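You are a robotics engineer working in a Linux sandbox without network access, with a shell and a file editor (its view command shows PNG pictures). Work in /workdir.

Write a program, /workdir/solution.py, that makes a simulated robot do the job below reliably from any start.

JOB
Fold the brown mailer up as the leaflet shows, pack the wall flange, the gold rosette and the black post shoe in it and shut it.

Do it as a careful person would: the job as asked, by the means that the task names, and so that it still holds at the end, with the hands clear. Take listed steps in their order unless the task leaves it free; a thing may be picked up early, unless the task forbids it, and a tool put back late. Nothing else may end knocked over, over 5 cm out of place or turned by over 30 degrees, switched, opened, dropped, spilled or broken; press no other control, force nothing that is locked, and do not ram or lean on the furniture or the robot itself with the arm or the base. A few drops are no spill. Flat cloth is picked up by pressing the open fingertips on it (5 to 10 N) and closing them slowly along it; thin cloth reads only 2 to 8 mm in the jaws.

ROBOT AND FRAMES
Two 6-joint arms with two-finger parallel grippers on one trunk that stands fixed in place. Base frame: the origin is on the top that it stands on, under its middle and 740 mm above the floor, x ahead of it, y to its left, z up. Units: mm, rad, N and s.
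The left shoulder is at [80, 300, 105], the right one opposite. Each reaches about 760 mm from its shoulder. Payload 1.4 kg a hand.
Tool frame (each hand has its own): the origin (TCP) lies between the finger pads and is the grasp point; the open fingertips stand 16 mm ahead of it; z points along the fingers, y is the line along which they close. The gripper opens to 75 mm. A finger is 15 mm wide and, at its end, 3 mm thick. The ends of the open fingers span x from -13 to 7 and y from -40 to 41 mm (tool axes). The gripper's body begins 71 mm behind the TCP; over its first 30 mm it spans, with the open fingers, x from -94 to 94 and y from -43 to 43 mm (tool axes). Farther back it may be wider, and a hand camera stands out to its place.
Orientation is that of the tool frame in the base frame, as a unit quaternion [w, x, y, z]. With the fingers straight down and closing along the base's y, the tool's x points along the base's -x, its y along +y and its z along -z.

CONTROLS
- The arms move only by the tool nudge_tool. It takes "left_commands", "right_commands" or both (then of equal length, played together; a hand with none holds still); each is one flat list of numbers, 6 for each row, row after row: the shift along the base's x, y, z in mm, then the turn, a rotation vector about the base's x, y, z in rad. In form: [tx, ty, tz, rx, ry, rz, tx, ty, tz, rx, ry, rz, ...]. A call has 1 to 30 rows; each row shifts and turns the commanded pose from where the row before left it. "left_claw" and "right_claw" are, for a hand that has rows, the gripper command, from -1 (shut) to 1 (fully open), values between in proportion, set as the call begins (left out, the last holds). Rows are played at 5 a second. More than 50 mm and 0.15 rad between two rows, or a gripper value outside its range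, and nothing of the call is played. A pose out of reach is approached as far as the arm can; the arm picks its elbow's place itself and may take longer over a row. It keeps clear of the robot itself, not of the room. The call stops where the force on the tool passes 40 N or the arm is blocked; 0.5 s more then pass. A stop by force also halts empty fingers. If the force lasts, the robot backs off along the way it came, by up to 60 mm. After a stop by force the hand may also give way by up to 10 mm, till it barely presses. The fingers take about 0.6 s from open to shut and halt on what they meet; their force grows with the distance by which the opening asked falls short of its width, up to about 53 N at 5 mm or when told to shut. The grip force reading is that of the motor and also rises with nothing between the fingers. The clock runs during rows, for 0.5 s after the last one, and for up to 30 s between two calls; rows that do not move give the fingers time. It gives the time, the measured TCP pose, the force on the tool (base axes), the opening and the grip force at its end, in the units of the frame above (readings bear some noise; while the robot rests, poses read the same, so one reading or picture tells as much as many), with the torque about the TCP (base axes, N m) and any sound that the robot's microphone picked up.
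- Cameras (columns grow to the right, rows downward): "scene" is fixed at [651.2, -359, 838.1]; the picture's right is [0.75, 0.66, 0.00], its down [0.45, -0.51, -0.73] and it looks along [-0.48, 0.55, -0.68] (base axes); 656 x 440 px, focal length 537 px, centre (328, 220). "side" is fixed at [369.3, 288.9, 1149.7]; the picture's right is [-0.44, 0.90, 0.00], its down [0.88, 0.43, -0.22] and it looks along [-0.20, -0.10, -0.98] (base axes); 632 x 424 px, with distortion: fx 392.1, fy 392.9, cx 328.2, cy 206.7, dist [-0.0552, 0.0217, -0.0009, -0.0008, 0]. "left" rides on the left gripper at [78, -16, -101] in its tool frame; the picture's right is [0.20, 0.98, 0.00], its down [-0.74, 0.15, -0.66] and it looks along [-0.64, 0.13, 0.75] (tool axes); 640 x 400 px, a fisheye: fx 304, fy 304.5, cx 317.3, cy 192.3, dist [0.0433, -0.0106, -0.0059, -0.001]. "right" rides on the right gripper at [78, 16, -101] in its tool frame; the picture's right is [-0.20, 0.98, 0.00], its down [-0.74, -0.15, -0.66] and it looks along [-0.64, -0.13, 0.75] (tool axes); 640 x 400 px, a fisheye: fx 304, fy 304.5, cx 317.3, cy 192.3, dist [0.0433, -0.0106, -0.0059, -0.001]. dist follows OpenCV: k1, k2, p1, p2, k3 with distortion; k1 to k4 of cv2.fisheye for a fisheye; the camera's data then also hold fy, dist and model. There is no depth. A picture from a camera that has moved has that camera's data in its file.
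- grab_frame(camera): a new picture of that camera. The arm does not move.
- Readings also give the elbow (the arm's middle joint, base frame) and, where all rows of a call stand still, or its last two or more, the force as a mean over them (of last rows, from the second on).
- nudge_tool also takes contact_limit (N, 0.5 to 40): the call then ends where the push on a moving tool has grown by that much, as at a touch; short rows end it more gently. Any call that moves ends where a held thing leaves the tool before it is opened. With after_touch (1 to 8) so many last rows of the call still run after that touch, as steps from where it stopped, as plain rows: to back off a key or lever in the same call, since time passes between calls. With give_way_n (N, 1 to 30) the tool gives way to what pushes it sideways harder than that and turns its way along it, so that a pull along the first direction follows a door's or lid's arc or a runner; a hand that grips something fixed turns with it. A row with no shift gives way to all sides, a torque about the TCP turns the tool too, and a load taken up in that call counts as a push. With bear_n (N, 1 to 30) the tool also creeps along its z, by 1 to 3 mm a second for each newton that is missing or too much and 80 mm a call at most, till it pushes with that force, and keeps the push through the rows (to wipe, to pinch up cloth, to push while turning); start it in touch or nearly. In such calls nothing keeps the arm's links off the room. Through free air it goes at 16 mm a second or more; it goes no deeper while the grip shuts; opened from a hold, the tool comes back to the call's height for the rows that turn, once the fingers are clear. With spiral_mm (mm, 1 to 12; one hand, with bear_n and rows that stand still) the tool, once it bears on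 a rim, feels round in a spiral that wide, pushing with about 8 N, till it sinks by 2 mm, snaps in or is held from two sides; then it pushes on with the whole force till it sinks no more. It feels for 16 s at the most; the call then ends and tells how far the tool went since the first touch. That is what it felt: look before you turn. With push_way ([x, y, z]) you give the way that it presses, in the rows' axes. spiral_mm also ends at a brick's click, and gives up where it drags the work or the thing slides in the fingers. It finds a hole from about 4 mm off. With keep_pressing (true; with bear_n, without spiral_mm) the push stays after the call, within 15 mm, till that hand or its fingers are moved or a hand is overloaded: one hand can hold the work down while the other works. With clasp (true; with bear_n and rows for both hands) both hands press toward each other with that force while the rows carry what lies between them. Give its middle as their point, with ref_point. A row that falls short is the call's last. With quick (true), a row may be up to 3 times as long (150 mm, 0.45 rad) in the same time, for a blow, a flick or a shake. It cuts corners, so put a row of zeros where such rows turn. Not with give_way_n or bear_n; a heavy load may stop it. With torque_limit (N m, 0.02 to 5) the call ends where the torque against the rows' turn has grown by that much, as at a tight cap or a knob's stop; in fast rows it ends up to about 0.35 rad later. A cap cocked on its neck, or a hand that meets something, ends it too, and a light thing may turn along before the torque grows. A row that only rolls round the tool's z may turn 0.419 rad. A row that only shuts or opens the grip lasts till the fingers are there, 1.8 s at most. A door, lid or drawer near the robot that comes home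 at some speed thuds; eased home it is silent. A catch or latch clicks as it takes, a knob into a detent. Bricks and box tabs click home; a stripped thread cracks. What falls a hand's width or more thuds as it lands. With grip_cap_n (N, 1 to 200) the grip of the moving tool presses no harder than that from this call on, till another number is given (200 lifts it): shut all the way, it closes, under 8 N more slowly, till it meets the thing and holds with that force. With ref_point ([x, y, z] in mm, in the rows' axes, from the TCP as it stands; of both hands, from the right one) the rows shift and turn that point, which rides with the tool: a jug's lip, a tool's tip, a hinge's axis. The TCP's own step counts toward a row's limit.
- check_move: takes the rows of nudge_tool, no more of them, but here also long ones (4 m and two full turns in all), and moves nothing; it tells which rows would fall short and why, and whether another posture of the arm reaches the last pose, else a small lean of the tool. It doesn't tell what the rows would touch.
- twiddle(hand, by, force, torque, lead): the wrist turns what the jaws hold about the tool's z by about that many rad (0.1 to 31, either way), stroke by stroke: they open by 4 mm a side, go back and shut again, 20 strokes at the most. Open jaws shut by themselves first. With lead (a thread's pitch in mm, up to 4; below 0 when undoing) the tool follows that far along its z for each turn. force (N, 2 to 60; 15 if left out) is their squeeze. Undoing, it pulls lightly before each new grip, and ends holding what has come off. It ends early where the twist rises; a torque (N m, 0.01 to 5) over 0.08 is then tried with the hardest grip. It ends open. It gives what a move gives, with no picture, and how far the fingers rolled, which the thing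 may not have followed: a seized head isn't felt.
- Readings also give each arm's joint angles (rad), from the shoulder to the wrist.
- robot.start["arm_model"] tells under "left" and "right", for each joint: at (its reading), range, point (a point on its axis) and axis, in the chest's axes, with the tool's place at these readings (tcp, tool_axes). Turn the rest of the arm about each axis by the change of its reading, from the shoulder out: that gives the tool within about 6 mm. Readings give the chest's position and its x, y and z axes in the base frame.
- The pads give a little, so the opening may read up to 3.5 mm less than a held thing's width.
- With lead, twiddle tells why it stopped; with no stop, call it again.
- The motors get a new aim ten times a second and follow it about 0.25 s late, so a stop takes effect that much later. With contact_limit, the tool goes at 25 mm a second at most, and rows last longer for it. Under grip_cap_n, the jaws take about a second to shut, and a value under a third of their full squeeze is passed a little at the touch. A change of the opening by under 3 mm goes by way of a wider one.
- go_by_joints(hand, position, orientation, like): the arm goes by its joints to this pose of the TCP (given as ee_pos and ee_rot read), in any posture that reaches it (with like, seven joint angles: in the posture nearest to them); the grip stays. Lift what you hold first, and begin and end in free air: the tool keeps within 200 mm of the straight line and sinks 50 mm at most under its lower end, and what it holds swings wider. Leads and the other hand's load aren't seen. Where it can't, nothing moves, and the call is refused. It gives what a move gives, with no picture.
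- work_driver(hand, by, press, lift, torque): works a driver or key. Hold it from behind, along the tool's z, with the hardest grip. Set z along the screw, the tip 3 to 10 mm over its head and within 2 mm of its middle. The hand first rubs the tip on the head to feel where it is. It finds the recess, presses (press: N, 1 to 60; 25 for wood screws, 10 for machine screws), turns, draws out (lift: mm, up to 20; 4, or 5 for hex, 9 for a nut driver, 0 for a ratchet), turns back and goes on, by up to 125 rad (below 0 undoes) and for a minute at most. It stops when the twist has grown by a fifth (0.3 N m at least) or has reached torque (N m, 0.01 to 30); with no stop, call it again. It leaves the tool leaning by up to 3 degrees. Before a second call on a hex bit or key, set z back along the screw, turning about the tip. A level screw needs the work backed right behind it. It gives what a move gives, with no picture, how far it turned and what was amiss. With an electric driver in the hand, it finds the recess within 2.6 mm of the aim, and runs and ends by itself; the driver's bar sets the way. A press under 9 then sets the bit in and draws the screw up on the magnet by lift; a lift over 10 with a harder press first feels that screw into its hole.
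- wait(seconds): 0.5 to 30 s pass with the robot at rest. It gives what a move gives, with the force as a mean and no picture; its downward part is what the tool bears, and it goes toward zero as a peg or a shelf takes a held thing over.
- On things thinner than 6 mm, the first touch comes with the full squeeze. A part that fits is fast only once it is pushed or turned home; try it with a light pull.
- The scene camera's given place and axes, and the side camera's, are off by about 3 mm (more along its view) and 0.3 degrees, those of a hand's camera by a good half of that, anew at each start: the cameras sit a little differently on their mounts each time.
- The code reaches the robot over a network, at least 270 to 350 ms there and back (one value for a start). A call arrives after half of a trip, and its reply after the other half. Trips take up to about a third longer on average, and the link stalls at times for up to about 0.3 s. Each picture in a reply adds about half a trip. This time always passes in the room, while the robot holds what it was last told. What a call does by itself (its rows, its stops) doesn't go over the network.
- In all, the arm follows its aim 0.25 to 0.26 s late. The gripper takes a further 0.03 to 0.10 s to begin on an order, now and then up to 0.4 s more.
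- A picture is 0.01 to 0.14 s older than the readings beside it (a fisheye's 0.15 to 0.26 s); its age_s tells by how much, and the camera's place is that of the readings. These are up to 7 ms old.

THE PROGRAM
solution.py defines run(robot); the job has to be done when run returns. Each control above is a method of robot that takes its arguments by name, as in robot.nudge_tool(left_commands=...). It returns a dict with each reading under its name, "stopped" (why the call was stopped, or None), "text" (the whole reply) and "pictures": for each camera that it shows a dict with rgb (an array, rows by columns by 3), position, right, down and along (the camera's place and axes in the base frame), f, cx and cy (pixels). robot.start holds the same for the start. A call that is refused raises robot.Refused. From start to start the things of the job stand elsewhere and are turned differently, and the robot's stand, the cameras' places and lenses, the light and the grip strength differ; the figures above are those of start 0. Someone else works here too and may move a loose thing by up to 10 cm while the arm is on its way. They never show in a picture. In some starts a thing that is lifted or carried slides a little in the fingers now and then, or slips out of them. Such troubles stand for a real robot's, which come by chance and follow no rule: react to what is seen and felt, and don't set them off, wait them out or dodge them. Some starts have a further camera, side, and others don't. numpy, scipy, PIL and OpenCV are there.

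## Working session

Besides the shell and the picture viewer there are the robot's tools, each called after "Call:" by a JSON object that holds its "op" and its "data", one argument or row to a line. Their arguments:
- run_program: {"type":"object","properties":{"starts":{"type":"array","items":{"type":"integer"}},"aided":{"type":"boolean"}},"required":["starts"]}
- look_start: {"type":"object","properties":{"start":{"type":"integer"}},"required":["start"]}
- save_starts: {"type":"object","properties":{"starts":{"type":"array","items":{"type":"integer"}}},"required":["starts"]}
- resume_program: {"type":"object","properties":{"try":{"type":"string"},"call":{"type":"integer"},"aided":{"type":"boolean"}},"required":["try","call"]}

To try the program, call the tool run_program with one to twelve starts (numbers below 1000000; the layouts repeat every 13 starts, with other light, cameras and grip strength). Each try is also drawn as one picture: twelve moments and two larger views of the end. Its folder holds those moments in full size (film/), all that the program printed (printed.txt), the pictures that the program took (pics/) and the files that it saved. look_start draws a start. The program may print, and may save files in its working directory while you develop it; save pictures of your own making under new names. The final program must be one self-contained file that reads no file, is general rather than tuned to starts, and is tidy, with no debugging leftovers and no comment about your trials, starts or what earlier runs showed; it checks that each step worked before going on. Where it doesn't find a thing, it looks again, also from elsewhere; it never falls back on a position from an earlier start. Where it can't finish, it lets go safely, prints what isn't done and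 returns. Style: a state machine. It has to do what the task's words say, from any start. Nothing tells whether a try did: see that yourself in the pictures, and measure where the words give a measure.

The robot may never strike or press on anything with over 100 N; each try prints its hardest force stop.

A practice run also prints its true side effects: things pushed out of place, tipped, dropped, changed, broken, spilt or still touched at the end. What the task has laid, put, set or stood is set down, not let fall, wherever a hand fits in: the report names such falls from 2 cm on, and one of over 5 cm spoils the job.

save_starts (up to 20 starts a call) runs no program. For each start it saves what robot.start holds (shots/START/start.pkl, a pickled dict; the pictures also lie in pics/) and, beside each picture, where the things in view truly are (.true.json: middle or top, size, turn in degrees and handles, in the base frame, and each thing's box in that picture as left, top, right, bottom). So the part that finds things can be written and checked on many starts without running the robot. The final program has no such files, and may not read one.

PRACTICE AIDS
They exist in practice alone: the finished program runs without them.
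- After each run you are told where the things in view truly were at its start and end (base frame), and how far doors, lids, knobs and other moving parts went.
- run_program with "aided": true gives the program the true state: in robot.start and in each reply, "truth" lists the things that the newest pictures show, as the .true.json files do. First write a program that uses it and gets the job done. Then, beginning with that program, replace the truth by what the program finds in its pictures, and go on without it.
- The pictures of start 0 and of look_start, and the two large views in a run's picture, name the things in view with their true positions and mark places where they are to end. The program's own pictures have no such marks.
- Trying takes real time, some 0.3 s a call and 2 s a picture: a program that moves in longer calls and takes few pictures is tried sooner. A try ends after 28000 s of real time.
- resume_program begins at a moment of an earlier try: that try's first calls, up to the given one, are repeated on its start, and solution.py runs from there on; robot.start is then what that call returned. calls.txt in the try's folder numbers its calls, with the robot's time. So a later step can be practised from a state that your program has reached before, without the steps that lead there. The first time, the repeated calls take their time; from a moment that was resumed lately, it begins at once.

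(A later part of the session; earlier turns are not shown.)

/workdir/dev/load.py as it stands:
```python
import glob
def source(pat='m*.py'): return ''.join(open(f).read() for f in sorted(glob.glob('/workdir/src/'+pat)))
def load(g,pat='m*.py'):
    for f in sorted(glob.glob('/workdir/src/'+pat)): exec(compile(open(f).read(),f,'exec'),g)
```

```bash
cd /workdir; ls; wc -l src/*.py dev/h.py; cat src/m0_head.py
```

```text
crop.py
dev
last.sh
lay.py
lg.sh
mont.py
pics
runs
shots
solution.py
src
start0
v
  117 src/m0_head.py
  169 src/m1_arm.py
  102 src/m2_mailer.py
  251 src/m4_plan.py
  153 src/m5_body.py
  657 src/m6_ops.py
  133 dev/h.py
 1582 total
"""Fold a roll-end mailer, pack three fittings in it and shut it.

Lengths are in mm, angles in degrees (joint angles in rad). A pose is a 4 x 4 matrix. A hand's pose
is that of the point midway between its fingertips, with the tool's axes.
"""
import itertools
import re
from dataclasses import dataclass, field, replace

import cv2
import numpy as np
from scipy.ndimage import map_coordinates
from scipy.optimize import least_squares
from scipy.spatial.transform import Rotation

LEFT, RIGHT = "left", "right"
HANDS = (LEFT, RIGHT)
SIGN = {LEFT: 1.0, RIGHT: -1.0}
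OTHER = {LEFT: RIGHT, RIGHT: LEFT}
EX, EY, EZ = np.eye(3)


class Setback(Exception):
    """A step did not go as planned; it may be tried again after a new look."""


class GiveUp(Exception):
    """The job cannot be finished."""


# ------------------------------------------------------------------------------------ geometry

def sin(angle):
    return np.sin(np.radians(angle))


def cos(angle):
    return np.cos(np.radians(angle))


def wrap(angle):
    return (angle + 180) % 360 - 180


def vec(*values):
    return np.array(values, float)


def norm(v):
    return np.linalg.norm(v, axis=-1)


def rotation(axis, radians):
    """Rotation matrices about one unit axis, for any array of angles."""
    k = np.cross(np.eye(3), axis)
    a = np.asarray(radians, float)[..., None, None]
    return np.eye(3) + np.sin(a) * k + (1 - np.cos(a)) * (k @ k)


def rotvec(matrix):
    return Rotation.from_matrix(matrix).as_rotvec()


def frame(axes, origin):
    axes, origin = np.asarray(axes, float), np.asarray(origin, float)
    out = np.zeros(np.broadcast_shapes(axes.shape[:-2], origin.shape[:-1]) + (4, 4))
    out[..., :3, :3], out[..., :3, 3], out[..., 3, 3] = axes, origin, 1
    return out


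def shift(offset):
    return frame(np.eye(3), offset)


def turn(axis, angle, about=(0, 0, 0)):
    """A turn about the line along axis through the point about."""
    r = rotation(axis, np.radians(angle))
    return frame(r, about - r @ np.asarray(about, float))


def inverse(pose):
    r = np.swapaxes(pose[..., :3, :3], -1, -2)
    return frame(r, -(r @ pose[..., :3, 3:])[..., 0])


def carry(pose, points):
    """Points (n x 3) given in a pose's axes, in the axes that the pose is given in."""
    return points @ np.swapaxes(pose[..., :3, :3], -1, -2) + pose[..., None, :3, 3]


def on_table(place):
    """The pose of a place (x, y, yaw) on the table."""
    place = np.asarray(place, float)
    return frame(rotation(EZ, np.radians(place[..., 2])), place * (1, 1, 0))


def blend(a, b, steps):
    """Poses on the straight way from a (left out) to b."""
    t = np.arange(1, steps + 1)[:, None] / steps
    spin = Rotation.from_rotvec(t * rotvec(b[:3, :3] @ a[:3, :3].T)).as_matrix()
    return list(frame(spin @ a[:3, :3], a[:3, 3] + t * (b[:3, 3] - a[:3, 3])))


def hand_at(point, up, camera, tilt=0):
    """The hand with its fingertips at point and its wrist along up, then tilted towards its camera."""
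    return frame(np.stack([camera, np.cross(camera, up), -up], 1), point) @ turn(EY, -tilt)


def cylinder_gap(points, centre, radius, top):
    out = np.hypot(points[..., 0] - centre[0], points[..., 1] - centre[1]) - radius
    over = points[..., 2] - top
    return np.hypot(np.maximum(out, 0), np.maximum(over, 0)) + np.minimum(np.maximum(out, over), 0)


def block_gap(points, pose, half):
    d = np.abs((points - pose[:3, 3]) @ pose[:3, :3]) - half
    return norm(np.maximum(d, 0)) + np.minimum(d.max(-1), 0)
```

```bash
cd /workdir; cat src/m1_arm.py src/m2_mailer.py
```

```text
# ---------------------------------------------------------------------------------------- arms

JOINT_LOW = vec(-2.58309, -1.53589, 0.03491, -1.53589, 0.03491, -2.05949)
JOINT_HIGH = vec(3.01942, 2.05949, 3.05433, 1.53589, 3.10669, 2.05949)
STIFFNESS = vec(80, 80, 80, 10, 10, 10) * 1000          # N mm / rad
SAG = np.radians([0, 0.065, 0.065, 0.45, 0.45, 0])      # give beyond the encoders, per N m of weight
UPPER_ARM, FOREARM, WRIST = 264.0, vec(245, 0, 60), 74.0
TCP_TO_TIPS = shift((-3, 0, 16))
WRIST_TO_TIPS = vec(41, 0, 182.3)
TOOL_AXES = np.array([[0, 0, 1.0], [0, 1, 0], [-1, 0, 0]])

# Spheres (x, distance from the pad, height over the tips, radius) that fill a finger and the rest of the hand.
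FINGER = np.array([(3, 4, 14, 4), (-6, 4, 14, 4), (4, 6, 26, 6.5), (-8, 6, 26, 6.5), (-20, 5, 26, 5),
                   (2, 9, 38, 9), (-15, 9, 38, 9), (-34, 7, 38, 7), (-1, 12, 52, 12), (-24, 12, 52, 12),
                   (-45, 11, 52, 11), (-62, 9, 54, 9), (-4, 15, 66, 15), (-30, 15, 66, 15), (-55, 14, 66, 14),
                   (-82, 12, 68, 12)], float)
PALM = np.array([(x, y, 86, 13) for x in (0, -27, -54, -81) for y in (-32, -11, 11, 32)]
                + [(-41, 0, d, 30) for d in (115, 145)]
                + [(-78, 0, 106, 14), (15, -4, 131, 9), (35, -7, 131, 9), (55, -11, 130, 9), (91, -16, 122, 22)], float)
# The corners of the larger shape that the controller keeps clear of the robot itself.
GUARDED = np.array([(13, 42, -6), (3, -48, -8), (-117, 42, -106), (0, 75, -86), (-69, 72, -77), (-128, -30, -94),
                    (10, -68, -83), (-71, -83, -93), (103, -19, -146), (78, -26, -91), (-82, -16, -136),
                    (35, -16, -164), (-41, 0, -46)], float)
GUARD_RADII = np.array([16] * len(GUARDED) + [40] + [48] * 9, np.float32)      # then the wrist and the links


@dataclass
class Links:
    """Points on the joints' axes, from the shoulder out, the axes themselves and the hand's pose."""
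    points: list
    axes: list
    pose: np.ndarray


def forward(hand, q):
    s = SIGN[hand]
    q = np.asarray(q, float)
    base = vec(60, 300 * s, 105) + 0 * q[..., :3]
    r1 = rotation(EZ, -s * q[..., 0])
    r2 = r1 @ rotation(EY, q[..., 1])
    r3 = r2 @ rotation(EY, q[..., 2] - np.pi / 2)
    r4 = r3 @ rotation(EY, q[..., 3])
    r5 = r4 @ rotation(EZ, s * (q[..., 4] - np.pi / 2))
    tool = r5 @ rotation(EX, -s * q[..., 5]) @ TOOL_AXES
    shoulder = base + 20 * r1[..., 0]
    elbow = shoulder + UPPER_ARM * r2[..., 2]
    knuckle = elbow + r3 @ FOREARM
    wrist = knuckle + WRIST * r4[..., 0]
    across = r1[..., 1]
    return Links([base, shoulder, elbow, knuckle, wrist, wrist],
                 [-s * r1[..., 2], across, across, across, s * r4[..., 2], -s * r5[..., 0]],
                 frame(tool, wrist + tool @ WRIST_TO_TIPS))


def backward(hand, pose):
    """Joint angles for a pose, and by how many degrees the arm falls short of being stretched or folded."""
    s = SIGN[hand]
    tool = pose[..., :3, :3]
    d = pose[..., :3, 3] - tool @ WRIST_TO_TIPS - vec(60, 300 * s, 105)
    heading = np.arctan2(d[..., 1], d[..., 0])
    local = rotation(EZ, -heading) @ tool
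    swing = np.arcsin(np.clip(local[..., 1, 2], -1, 1))
    pitch = (np.arctan2(-local[..., 2, 2], local[..., 0, 2]) + np.pi / 2) % (2 * np.pi) - np.pi / 2
    out = np.hypot(d[..., 0], d[..., 1]) - 20 - WRIST * np.cos(pitch)
    rise = d[..., 2] + WRIST * np.sin(pitch)
    fore = norm(FOREARM)
    c = (out ** 2 + rise ** 2 - UPPER_ARM ** 2 - fore ** 2) / (2 * UPPER_ARM * fore)
    bend = np.arccos(np.clip(c, -1, 1))
    q2 = np.arctan2(out, rise) - np.arctan2(fore * np.sin(bend), UPPER_ARM + fore * np.cos(bend))
    q3 = bend + np.arctan2(FOREARM[2], FOREARM[0])
    roll = rotation(EZ, -swing) @ rotation(EY, -pitch) @ local @ TOOL_AXES.T
    q = np.stack([-s * heading, q2, q3, pitch - q2 - q3 + np.pi / 2, np.pi / 2 + s * swing,
                  -s * np.arctan2(roll[..., 2, 1], roll[..., 1, 1])], -1)
    return q, 100 * (0.93 - np.abs(c))


def joint_margin(q):
    return np.degrees(np.minimum(q - JOINT_LOW, JOINT_HIGH - q).min(-1))


def joint_torques(links, force, point):
    return np.stack([(np.cross(point - p, force) * a).sum(-1) for p, a in zip(links.points, links.axes)], -1)


def sag(hand, q):
    links = forward(hand, q)
    _, shoulder, elbow, knuckle, wrist, _ = links.points
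    centre = links.pose[..., :3, 3] - 106 * links.pose[..., :3, 2]
    masses = ((1.2, (shoulder + elbow) / 2), (1.0, (elbow + knuckle) / 2), (0.45, (knuckle + wrist) / 2),
              (0.4, wrist), (0.7, centre))
    return SAG * sum(joint_torques(links, -9.81e-3 * mass * EZ, point) * (np.arange(6) <= i + 1)
                     for i, (mass, point) in enumerate(masses))


def hand_spheres(hand, opening):
    """Centres, in the hand's axes, and radii."""
    fingers = [FINGER[:, :3] * (1, s, -1) + (0, s * opening / 2, 0) for s in (1, -1)]
    return (np.vstack(fingers + [PALM[:, :3] * (1, SIGN[hand], -1)]),
            np.concatenate([FINGER[:, 3], FINGER[:, 3], PALM[:, 3]]))


def along(a, b, fractions):
    return a[..., None, :] + (b - a)[..., None, :] * np.asarray(fractions, float)[:, None]


def arm_spheres(hand, links, opening, loaded):
    _, shoulder, elbow, knuckle, wrist, _ = links.points
    centres, radii = hand_spheres(hand, opening)
    if loaded:
        centres, radii = np.vstack([centres, -5 * EZ]), np.append(radii, opening / 2)
    parts = [carry(links.pose, centres), along(wrist, knuckle, (0, 0.5, 1)),
             along(knuckle, elbow, np.arange(1, 7) / 6), along(elbow, shoulder, np.arange(1, 7) / 6)]
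    return np.concatenate(parts, -2), np.concatenate([radii, [38] * 3, [33] * 6, [42] * 6])


def guarded_points(hand, links):
    _, shoulder, elbow, knuckle, wrist, _ = links.points
    return np.concatenate([carry(links.pose, GUARDED * (1, SIGN[hand], 1)), wrist[..., None, :],
                           along(knuckle, elbow, np.arange(5) / 5), along(elbow, shoulder, np.arange(4) / 4)], -2)


def body_gap(hand, links):
    """How far the arm is from where the controller stops it short of the robot's own body."""
    points = guarded_points(hand, links)
    own = points[..., :len(GUARDED) + 1, :]
    shoulder, upper = links.points[1][..., None, :], (links.points[2] - links.points[1])[..., None, :]
    t = np.clip(((own - shoulder) * upper).sum(-1, keepdims=True) / UPPER_ARM ** 2, 0, 1)
    return np.minimum.reduce([(cylinder_gap(points, (0, 0), 8, 1e4) - GUARD_RADII).min(-1),
                              cylinder_gap(points, (0, 0), 50, 85).min(-1),
                              cylinder_gap(own, (30, 300), 92, 137).min(-1),
                              cylinder_gap(own, (30, -300), 92, 137).min(-1),
                              norm(own - shoulder - t * upper).min(-1) - 47])


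def arms_gap(a, b):
    """The same between the guarded points of two arms."""
    square = (a * a).sum(-1)[..., :, None] + (b * b).sum(-1)[..., None, :] - 2 * a @ np.swapaxes(b, -1, -2)
    return (np.sqrt(np.maximum(square, 0)) - GUARD_RADII - GUARD_RADII[:, None]).min((-1, -2))


class Arm:
    """One arm, with the offsets between what its motors read and where it truly is."""

    def __init__(self, hand):
        self.hand = hand
        self.offsets = np.zeros(9)      # six joints, then the mount
        self.aim = None                 # the joint angles last commanded
        self.q = None                   # the joint angles last read
        self.opening = 75.0
        self.loaded = False             # whether it carries a part
        self.force = np.zeros(3)

    def links(self, q=None, offsets=None):
        q = self.q if q is None else q
        offsets = self.offsets if offsets is None else offsets
        links = forward(self.hand, q + offsets[:6] + sag(self.hand, q))
        return Links([p + offsets[6:] for p in links.points], links.axes, shift(offsets[6:]) @ links.pose)

    @property
    def pose(self):
        return self.links().pose

    def solve(self, pose):
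        """Motor angles that truly bring the hand to pose, and their margin in degrees."""
        q, slack = backward(self.hand, shift(-self.offsets[6:]) @ pose)
        q = q - self.offsets[:6] - sag(self.hand, q)
        return q, np.minimum(slack, joint_margin(q))


# -------------------------------------------------------------------------------------- mailer
# The mailer's own axes: the origin is under the middle of its base, y points to the lid, z up.

CARD = 3.0


@dataclass
class Panel:
    """A convex piece of the blank, hinged to its parent; out points from the hinge across the piece."""
    parent: str
    hinge: np.ndarray
    out: np.ndarray
    outline: np.ndarray

    def __post_init__(self):
        self.hinge, self.out = vec(*self.hinge, CARD / 2), vec(*self.out, 0)
        self.axis = np.cross(self.out, EZ)
        ring = np.array(self.outline, float)
        edges = np.roll(ring, -1, 0) - ring
        if (ring[:, 0] * edges[:, 1] - ring[:, 1] * edges[:, 0]).sum() < 0:
            ring = ring[::-1]
            edges = np.roll(ring, -1, 0) - ring
        self.outline = ring
        self.normals = edges[:, ::-1] * (1, -1) / norm(edges)[:, None]
        self.reach = (self.normals * ring).sum(1)

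    def beyond(self, points):
        """How far points of the flat blank lie outside the outline."""
        return (points[..., :2] @ self.normals.T - self.reach).max(-1)


def cut_blank():
    def strip(half, near, far):
        return [(-half, near), (half, near), (half, far), (-half, far)]

    tuck = [(82.5, 237.3), (82.5, 281), (79.8, 291), (72.5, 298.3), (62.5, 301)]
    panels = {"base": Panel("", (0, 0), (0, 1), strip(98.2, -56.5, 56.5)),
              "front": Panel("base", (0, -56.5), (0, -1), strip(95, -56.5, -127)),
              "back": Panel("base", (0, 56.5), (0, 1), strip(95, 56.5, 127.5)),
              "lid": Panel("back", (0, 127.5), (0, 1), strip(87, 127.5, 237.3)),
              "tuck": Panel("lid", (0, 237.3), (0, 1), tuck + [(-x, y) for x, y in tuck[::-1]])}
    ear = np.array([(95, 59.5), (143, 59.5), (147, 63), (147, 108.5), (123, 123.5), (95, 125.5)])
    wing = np.array([(87, 130.5), (97, 132), (108, 136.5), (120, 144), (127, 150), (140, 165), (149, 177.5),
                     (149, 208), (87, 229.5)])
    for s in (1, -1):
        def side(parent, near, far, half_near, half_far):
            return Panel(parent, (s * near, 0), (s, 0), [(s * near, -half_near), (s * far, -half_far),
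                                                         (s * far, half_far), (s * near, half_near)])

        panels["front ear", s] = Panel("front", (s * 95, -86), (s, 0), ear * (s, -1))
        panels["back ear", s] = Panel("back", (s * 95, 86), (s, 0), ear * (s, 1))
        panels["wing", s] = Panel("lid", (s * 87, 193), (s, 0), wing * (s, 1))
        panels["outer", s] = side("base", 98.2, 169.2, 57.5, 57.5)
        panels["top", s] = side(("outer", s), 169.2, 176, 53, 53)
        panels["inner", s] = side(("top", s), 176, 245, 53, 48)
    return panels


PANELS = cut_blank()
HINGES = [name for name in PANELS if name != "base"]


def unfold(angles):
    """For each panel, the pose that takes it from the flat blank to where these hinge angles put it."""
    poses = {"base": np.eye(4)}
    for name in HINGES:
        panel = PANELS[name]
        poses[name] = poses[panel.parent] @ turn(panel.axis, angles[name], panel.hinge)
    return poses


def card_gap(angles, centres, radii, skip=()):
    """The least gap between spheres, given in the mailer's axes, and its panels."""
    gap = np.full(centres.shape[:-2], 1e3)
    for name, pose in unfold(angles).items():
        if name not in skip:
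            local = (centres - pose[:3, 3]) @ pose[:3, :3]
            apart = np.hypot(np.maximum(PANELS[name].beyond(local), 0), local[..., 2] - CARD / 2)
            gap = np.minimum(gap, (apart - radii).min(-1) - CARD / 2)
    return gap


def card_points(angles):
    """Points along all edges of the mailer, in its own axes."""
    points = []
    for name, pose in unfold(angles).items():
        ring = PANELS[name].outline
        for a, b in zip(ring, np.roll(ring, -1, 0)):
            n = int(norm(b - a) // 45) + 1
            points.append(carry(pose, along(vec(*a, CARD / 2), vec(*b, CARD / 2), np.arange(n) / n)))
    return np.vstack(points)


def set_after(held):
    """The angle to which a crease springs back after being held at an angle."""
    return 0.63 * (held - 8)


def held_for(rest):
    return rest / 0.63 + 8
```

```bash
cd /workdir; cat src/m4_plan.py src/m5_body.py
```

```text
# ------------------------------------------------------------------------------------ planning

AMPLE = 25.0        # a margin (mm) beyond which more is no better
BASE_X = (40.0, 292.0)          # the mailer's base is kept within this, well on the table


@dataclass
class World:
    """What is known of the things of the job."""
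    place: np.ndarray = None                    # the mailer's x, y and yaw
    angles: dict = field(default_factory=lambda: dict.fromkeys(HINGES, 0.0))
    board: np.ndarray = None                    # the board's pose, if it has been seen
    parts: dict = field(default_factory=dict)   # the middle of each part's underside, as last seen
    free_x: tuple = (-190.0, 436.0)             # no leaflet stands between these

    @property
    def pose(self):
        return on_table(self.place)

    def having(self, changes):
        return {**self.angles, **changes}

    def room_gap(self, points, board=True):
        """The gap between points and the things round the free middle of the table."""
        x, z = points[..., 0], points[..., 2]
        gap = 0.85 * (np.minimum(self.free_x[1] - x, x - self.free_x[0]) + 0.55 * z)
        if board and self.board is not None:
            gap = np.minimum(gap, block_gap(points, self.board, vec(55, 130, 33)))
        return gap

    def head_room(self, places, angles):
        """How far the raised parts of the mailer, folded like this, are from everything at each of these places."""
        points = card_points(angles)
        points = carry(on_table(places), points[points[:, 2] > min(12, points[:, 2].max() - 1)])
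        gaps = [cylinder_gap(points, centre, radius, top) for centre, radius, top in
                (((0, 0), 20, 1e4), ((0, 0), 48, 85), ((40, 300), 80, 250), ((40, -300), 80, 250))]
        return np.minimum.reduce(gaps + [self.room_gap(points) + 5]).min(-1)

    def standing_room(self, places):
        """How freely the mailer stands at each of these places."""
        support = np.vstack([PANELS["base"].outline, (0, 56 + 50 * (self.angles["back"] < 30))])
        base = carry(on_table(places), np.c_[support, np.zeros(5)])[..., 0]
        return np.minimum.reduce([self.head_room(places, self.angles),
                                  self.room_gap(carry(on_table(places), card_points(self.angles))).min(-1) + 5,
                                  np.minimum(BASE_X[1] - base, base - BASE_X[0]).min(-1) + AMPLE])


@dataclass
class Stroke:
    """One hand's way of doing its share of a step: the key poses, in the mailer's axes."""
    hand: str
    poses: np.ndarray
    merit: float            # the margin to the card and the table, less what speaks against this way
    how: dict


def stroke(hand, keys, touched=(), penalty=0.0, **how):
    """keys: the hand's pose, its opening and the hinge angles at some moments of the stroke."""
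    gap = AMPLE
    for pose, opening, angles in keys:
        centres, radii = hand_spheres(hand, opening)
        centres, n = carry(pose, centres), 2 * len(FINGER)
        gap = min(gap, 12 + 2 * card_gap(angles, centres[:n], radii[:n], touched),
                  8 + card_gap(angles, centres[n:], radii[n:]), 12 + 2 * (centres[:, 2] - radii).min())
    return Stroke(hand, np.array([key[0] for key in keys]), gap - penalty, how)


@dataclass
class Step:
    """Something to be done to the mailer: run(job, *strokes) does it, with one stroke out of each role."""
    name: str
    run: callable
    roles: list
    sweep: list             # hinge angles that the mailer goes through
    worth: float = 0.0
    outcome: dict = None    # the hinge angles with which the mailer must then get on to the station
    station: tuple = None


class Planner:
    def __init__(self, arms, world):
        self.arms, self.world = arms, world
        self.shunned = []       # hands and last poses of strokes that have failed

    def margins(self, way, places):
        """The arm's least margin over a stroke at each place, and its guarded points where that is above zero."""
        margin = np.full(len(places), -99.0)
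        poses = on_table(places)[:, None] @ way.poses
        q, slack = backward(way.hand, poses)
        near = np.flatnonzero(np.minimum(slack, joint_margin(q)).min(-1) > -4)
        q, slack = self.arms[way.hand].solve(poses[near])
        links = forward(way.hand, q)
        if "press" in way.how:
            q = q + joint_torques(links, -np.outer(way.how["press"], EZ), links.pose[..., :3, 3]) / STIFFNESS
            links, slack = forward(way.hand, q), np.minimum(slack, joint_margin(q))
        points = guarded_points(way.hand, links)
        margin[near] = np.minimum.reduce([3 * slack, body_gap(way.hand, links),
                                          self.world.room_gap(points, "part" not in way.how).min(-1) + 10]).min(-1)
        for hand, pose in self.shunned:
            if hand == way.hand:
                alike = norm((poses[:, -1] - pose)[:, :3].reshape(-1, 12) * np.tile((150, 150, 150, 1), 3)) < 35
                margin[alike] = np.minimum(margin[alike], AMPLE) - 8
        return margin, dict(zip(near, points.astype(np.float32)))

    def rate(self, roles, places):
        """For each place of the mailer, the best score and the strokes that reach it: a worker's, then a holder's."""
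        scores, points, ways = [], [], []
        for role in roles:
            ways.append([way for way in role if way.merit > 0])
            rated = [self.margins(way, places) for way in ways[-1]]
            points.append([p for _, p in rated])
            scores.append(np.array([np.minimum(np.minimum(m, AMPLE), way.merit) + 0.1 * way.merit + 0.02 * np.minimum(m, 60)
                                    for way, (m, _) in zip(ways[-1], rated)]).reshape(-1, len(places)))
        best, chosen = np.zeros(len(places)), [None] * len(places)
        if not all(ways):
            return best, chosen
        for i in np.flatnonzero(np.min([score.max(0) for score in scores], 0) > 0):
            ranks = [[k for k in np.argsort(-score[:, i]) if score[k, i] > 0] for score in scores]
            for k in ranks[0][:12]:
                own = scores[0][k, i]
                if own <= best[i]:
                    break
                if len(roles) == 1:
                    best[i], chosen[i] = own, [ways[0][k]]
                    continue
                helpers = [m for m in ranks[1] if ways[1][m].hand != ways[0][k].hand][:30]
                if helpers:
                    worker, holders = points[0][k][i], np.array([points[1][m][i][-1:] for m in helpers])
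                    uncrossed = SIGN[ways[0][k].hand] * (worker[..., 0, 1] - holders[..., 0, 1]) - 50
                    apart = np.minimum(arms_gap(worker, holders) + 12, uncrossed).min(-1)
                    team = np.minimum(np.minimum(own, scores[1][helpers, i]), apart) + 0.01 * np.minimum(apart, 80)
                    if team.max() > best[i]:
                        best[i], chosen[i] = team.max(), [ways[0][k], ways[1][helpers[team.argmax()]]]
        return best, chosen

    def choose(self, steps, slide=True):
        """The best of these steps at the best place: its value, the step, its strokes and the slides that lead there."""
        floor = Floor(self, sliding_holds(self.world) if slide else [])
        cells = np.argwhere((floor.effort < 1e5) & ((floor.room > 5) | (floor.effort == 0)))
        best, onward = (-np.inf, None, None, []), {}
        for step in steps:
            effort = floor.effort + 25 * (floor.effort > 0)
            if step.station is not None:
                key = tuple(step.outcome.values())
                if key not in onward:
                    later = replace(self.world, angles=step.outcome)
                    onward[key] = np.minimum(Floor(Planner(self.arms, later), sliding_holds(later), step.station).effort, 250)
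                effort = effort + onward[key]
            effort = effort[tuple(cells.T)]
            for batch in np.array_split(np.argsort(effort), len(cells) // 250 + 1):
                batch = batch[22 + step.worth - 0.08 * effort[batch] > best[0]]
                places = floor.grid[tuple(cells[batch].T)]
                room = np.min([self.world.head_room(places, angles) for angles in step.sweep], 0)
                batch, places, room = batch[room > 3], places[room > 3], room[room > 3]
                if len(batch):
                    scores, chosen = self.rate(step.roles, places)
                    scores = np.minimum(scores, room + 10)
                    values = np.where(scores > 5, np.minimum(scores, 20 + scores / 15) + step.worth - 0.08 * effort[batch], -np.inf)
                    if values.max() > best[0]:
                        best = (values.max(), step, chosen[values.argmax()], floor.legs(tuple(cells[batch[values.argmax()]])))
        return best

    def free_margin(self, hand, q, card=True):
        """The margin of the arm at these joint angles to everything that it should not touch."""
        arm, other = self.arms[hand], self.arms[OTHER[hand]]
        read = forward(hand, q)
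        centres, radii = arm_spheres(hand, arm.links(q), arm.opening, arm.loaded)
        gaps = [3 * joint_margin(q) + 5, body_gap(hand, read) + 5,
                arms_gap(guarded_points(hand, read), guarded_points(other.hand, forward(other.hand, other.q))) + 5,
                (self.world.room_gap(centres) - radii).min(-1), (centres[..., 2] - radii).min(-1) - 15]
        if card and self.world.place is not None:
            local = (centres - self.world.pose[:3, 3]) @ self.world.pose[:3, :3]
            gaps.append(card_gap(self.world.angles, local, radii) - 8)
        return np.minimum.reduce(gaps)

    def route(self, hand, goal):
        """Joint angles to pass through on a free way to goal."""
        start = self.arms[hand].q
        ends = np.minimum(self.free_margin(hand, np.array([start, goal])) - 2, AMPLE)

        def rating(stops):
            legs = np.concatenate([along(a, b, np.arange(1, 15) / 14) for a, b in zip(stops, stops[1:])], -2)
            travelled = np.cumsum(norm(np.diff(legs, axis=-2, prepend=start + 0 * legs[..., :1, :]) * vec(3, 3, 3, 2, 2, 1)), -1)
            wanted = np.minimum(np.minimum(ends[0] + 30 * travelled, ends[1] + 30 * (travelled[..., -1:] - travelled)), 18)
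            return np.minimum((self.free_margin(hand, legs) - wanted).min(-1), 0) - travelled[..., -1]

        rng = np.random.default_rng(0)
        best, stops = rating([start, goal]), []
        direct = norm((goal - start) * vec(3, 3, 3, 2, 2, 1))
        for spread in (0.15, 0.3, 0.5, 0.2, 0.1):
            if best > -1.3 * direct - 1.5:
                break
            centre = stops or [start + (goal - start) / 3, goal - (goal - start) / 3]
            vias = [c + rng.normal(0, spread, (120, 6)) for c in centre]
            ratings = rating([start + 0 * vias[0], *vias, goal + 0 * vias[0]])
            if ratings.max() > best:
                best, stops = ratings.max(), [via[ratings.argmax()] for via in vias]
        return stops + [goal]


class Floor:
    """The places to which the mailer can be slid by the given holds, and the effort of getting there from origin."""
    REGRIP = 14.0

    def __init__(self, planner, holds, origin=None):
        world = planner.world
        spans = ((100, 270, 18), (-330, 330, 33), (0, 0, 0))
        axes = [now + step * np.arange(min(np.ceil((low - now) / step), 0), max((high - now) // step, 0) + 1)
                for now, (low, high, step) in zip(world.place[:2], spans)] + [world.place[2] + 12.0 * np.arange(30)]
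        self.grid = np.stack(np.meshgrid(*axes, indexing="ij"), -1)
        self.holds = [hold for hold in holds if hold.merit > 0]
        places = self.grid.reshape(-1, 3)
        self.room = world.standing_room(places).reshape(self.grid.shape[:3])
        off = self.grid - (world.place if origin is None else origin)
        off = norm(off[..., :2]) + np.abs(wrap(off[..., 2])) + (0 if origin is None else 100 * (self.room < 5))
        self.start = np.unravel_index(off.argmin(), off.shape)
        free = np.flatnonzero(self.room > min(4, self.room[self.start] - 1))
        margin = np.full((len(self.holds), len(places)), -99.0)
        for row, hold in zip(margin, self.holds):
            row[free] = np.minimum(planner.margins(hold, places[free])[0], hold.merit + 8)
        margin = margin.reshape(-1, *self.room.shape)
        self.toll = np.where(margin > 3, 0.4 * np.maximum(20 - margin, 0) + 0.3 * np.maximum(15 - self.room, 0), 1e6)
        self.moves = [(m, norm(vec(*m) * (0.5, 0.9, 1))) for m in itertools.product((-1, 0, 1), repeat=3) if any(m)]
        self.cost = np.full(margin.shape, 1e6)
        self.effort = np.full(self.room.shape, 1e6)
        self.effort[self.start] = 0
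        for _ in range(120):
            cost = np.minimum(self.cost, self.effort + self.REGRIP + 3 * self.toll)
            padded = np.pad(np.pad(cost, ((0, 0), (1, 1), (1, 1), (0, 0)), constant_values=1e6), ((0, 0),) * 3 + ((1, 1),), "wrap")
            for (i, j, k), length in self.moves:
                beside = padded[:, 1 + i:, 1 + j:, 1 + k:][:, :cost.shape[1], :cost.shape[2], :cost.shape[3]]
                cost = np.minimum(cost, beside + length + self.toll)
            if not self.holds or (cost >= self.cost).all():
                break
            self.cost, self.effort = cost, np.minimum(self.effort, cost.min(0))

    def legs(self, goal):
        """The holds, each with its list of places, that take the mailer to the grid's cell goal."""
        legs, cell = [], goal
        while cell != self.start:
            h = self.cost[(slice(None), *cell)].argmin()
            cost, path = self.cost[h], [cell]
            while cost[cell] < self.effort[cell] + self.REGRIP + 3 * self.toll[h][cell] - 1e-6:
                cells = [((cell[0] + i, cell[1] + j, (cell[2] + k) % cost.shape[2]), length) for (i, j, k), length in self.moves
                         if 0 <= cell[0] + i < cost.shape[0] and 0 <= cell[1] + j < cost.shape[1]]
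                cell = min(cells, key=lambda c: cost[c[0]] + c[1])[0]
                path.insert(0, cell)
            legs.insert(0, (self.holds[h], np.array([self.grid[c] for c in path])))
        return legs


# -------------------------------------------------------------------------------------- motion

MOST_LEAD = vec(5, 5, 4, 2.2, 1.6, 0.5) * 1000 / STIFFNESS      # about 10 N at the fingertips


@dataclass
class Push:
    """A pose to be kept while the hand pushes with a force, at a point given in its own axes."""
    pose: np.ndarray
    force: np.ndarray
    at: tuple = (0, 0, 0)


class Body:
    """Moves the arms through true poses and keeps their readings."""

    def __init__(self, robot, world):
        self.robot = robot
        self.arms = {hand: Arm(hand) for hand in HANDS}
        self.planner = Planner(self.arms, world)
        self.reply = None
        self.clicks = 0
        self.read(robot.start)
        for arm in self.arms.values():
            arm.aim = arm.q

    def read(self, reply):
        self.reply = reply
        self.clicks += str(reply.get("heard")).count("click")
        for hand, arm in self.arms.items():
            w, x, y, z = reply[hand + "_ee_rot"]
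            tcp = frame(Rotation.from_quat([x, y, z, w]).as_matrix(), reply[hand + "_ee_pos"])
            arm.q = backward(hand, tcp @ TCP_TO_TIPS)[0]
            arm.opening = reply[hand + "_gripper_width"]
            arm.force = np.array(reply[hand + "_ft_force"])

    def wait(self, seconds):
        self.read(self.robot.wait(seconds=seconds))

    def aim_for(self, hand, target):
        """The soft joints push as hard as their aim lies beyond where they are."""
        pose = target.pose if isinstance(target, Push) else target
        q, margin = self.arms[hand].solve(pose)
        if margin < -4:
            raise Setback("a pose is out of reach")
        if isinstance(target, Push):
            links = self.arms[hand].links(q)
            q = q + joint_torques(links, target.force, carry(pose, np.array([target.at]))[0]) / STIFFNESS
        return np.clip(q, JOINT_LOW + 0.003, JOINT_HIGH - 0.003)

    def play(self, aims, openings=None, step=45.0, **options):
        """Take the arms through lists of joint angles; tells whether they got through.

        The controller also stops where something leaves the fingers; unless they are loaded, that is no reason to."""
        count = max(len(path) for path in aims.values())
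        paths = {h: np.array([self.arms[h].aim, *path] + [path[-1]] * (count - len(path))) for h, path in aims.items()}
        rows = {h: [path[0]] for h, path in paths.items()}
        for i in range(count):
            for parts in itertools.count(1):
                legs = {h: along(path[i], path[i + 1], np.arange(parts + 1) / parts) for h, path in paths.items()}
                steps = np.vstack([self.commands(h, leg) for h, leg in legs.items()])
                if norm(steps[:, :3]).max() < step and norm(steps[:, 3:]).max() < 0.14 * min(1, 0.3 + step / 45):
                    break
            for h, leg in legs.items():
                rows[h] += list(leg[1:])
        for first in range(0, len(rows[next(iter(rows))]) - 1, 30):
            call = dict(options)
            for h, path in rows.items():
                part = np.array(path[first:first + 31])
                call[h + "_commands"] = self.commands(h, part).ravel().tolist()
                self.arms[h].aim = part[-1]
                if openings and h in openings:
                    call[h + "_claw"] = float(np.clip(openings[h] / 37.5 - 1, -1, 1))
            self.read(self.robot.nudge_tool(**call))
            stopped = self.reply["stopped"]
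            if stopped:
                row = re.search(r"row (\d+)", stopped)
                rest = {h: [arm.aim] for h, arm in self.arms.items() if norm(arm.aim - arm.q) > 0.03}
                for arm in self.arms.values():
                    arm.aim = arm.q
                if any(self.arms[h].loaded for h in aims) or "left the tool" not in stopped or not row:
                    return False
                rest.update({h: path[min(first + int(row[1]), len(path) - 1):] for h, path in rows.items()})
                return self.play(rest, None, step, **options)
            if any("out of reach" in key for key in self.reply):
                return False
        return True

    @staticmethod
    def commands(hand, q):
        tcp = forward(hand, q).pose @ inverse(TCP_TO_TIPS)
        spin = rotvec(tcp[1:, :3, :3] @ np.swapaxes(tcp[:-1, :3, :3], 1, 2))
        return np.hstack([np.diff(tcp[:, :3, 3], axis=0), spin])

    def move_both(self, targets, openings=None, **options):
        aims = {hand: [self.aim_for(hand, t) for t in path] for hand, path in targets.items()}
        if not self.play(aims, openings, **options):
            raise Setback("a move was stopped")

    def move(self, hand, *targets, opening=None, **options):
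        self.move_both({hand: targets}, None if opening is None else {hand: opening}, **options)

    def insist(self, paths, tries=3):
        """Take the hands through poses against card that resists: the aims go on by as much as the hands fall short."""
        leads = {hand: np.zeros(6) for hand in paths}
        for poses in zip(*paths.values()):
            goals = {hand: self.aim_for(hand, pose) for hand, pose in zip(paths, poses)}
            for _ in range(tries):
                if not self.play({hand: [np.clip(goal + leads[hand], JOINT_LOW + 0.003, JOINT_HIGH - 0.003)] * 2
                                  for hand, goal in goals.items()}, step=10):
                    raise Setback("a move was stopped")
                for hand, goal in goals.items():
                    leads[hand] = np.clip(leads[hand] + 1.2 * (goal - self.arms[hand].q), -MOST_LEAD, MOST_LEAD)
                if all(norm((self.arms[hand].pose - pose)[:3, 3]) < 2.5 for hand, pose in zip(paths, poses)):
                    break

    def grip(self, openings, force=60):
        """Set the fingers of the hands named and give them time; returns nothing, the arms hold the openings."""
        self.play({hand: [self.arms[hand].aim] * 3 for hand in openings}, openings, grip_cap_n=force)

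    def squeeze(self, hand, force=60):
        """Shut the fingers on what is between them, and once more if the motor does not take up the force."""
        self.grip({hand: 0}, force)
        if self.reply[hand + "_grip_force"] < 0.6 * min(force, 45):
            self.grip({hand: self.arms[hand].opening + 4}, force)
            self.grip({hand: 0}, force)

    def touch_down(self, hand, pose):
        """Lower the fingertips lightly onto what is expected at pose; returns how much higher they came to rest."""
        self.move(hand, raised(pose, 8), raised(pose, -7), step=12)
        return self.arms[hand].pose[2, 3] - pose[2, 3] - 0.5

    def travel(self, hand, pose, opening=None):
        """Go round whatever is in the way to a pose in free air."""
        arm, goal = self.arms[hand], self.aim_for(hand, pose)
        if not self.play({hand: self.planner.route(hand, goal)}, None if opening is None else {hand: opening}):
            raise Setback("the arm was stopped on its way")
        if np.abs(arm.q - goal).max() > 0.022:       # an earlier stop has shifted the aim
            arm.aim = arm.q
            self.play({hand: [goal]})

    def can_reach(self, hand, targets):
        """Asks the controller whether it would take the arm through these targets."""
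        aims = np.array([self.arms[hand].aim] + [self.aim_for(hand, target) for target in targets])
        return "fall short" not in self.robot.check_move(**{hand + "_commands": self.commands(hand, aims).ravel().tolist()})["text"]

    def park(self, hand):
        heading = vec(cos(28), SIGN[hand] * sin(28), 0)
        rest = hand_at(vec(60, 300 * SIGN[hand], 150) + 300 * heading, EZ, -heading, 25)
        if norm(self.arms[hand].pose[:3, 3] - rest[:3, 3]) > 40:
            self.travel(hand, rest)
```

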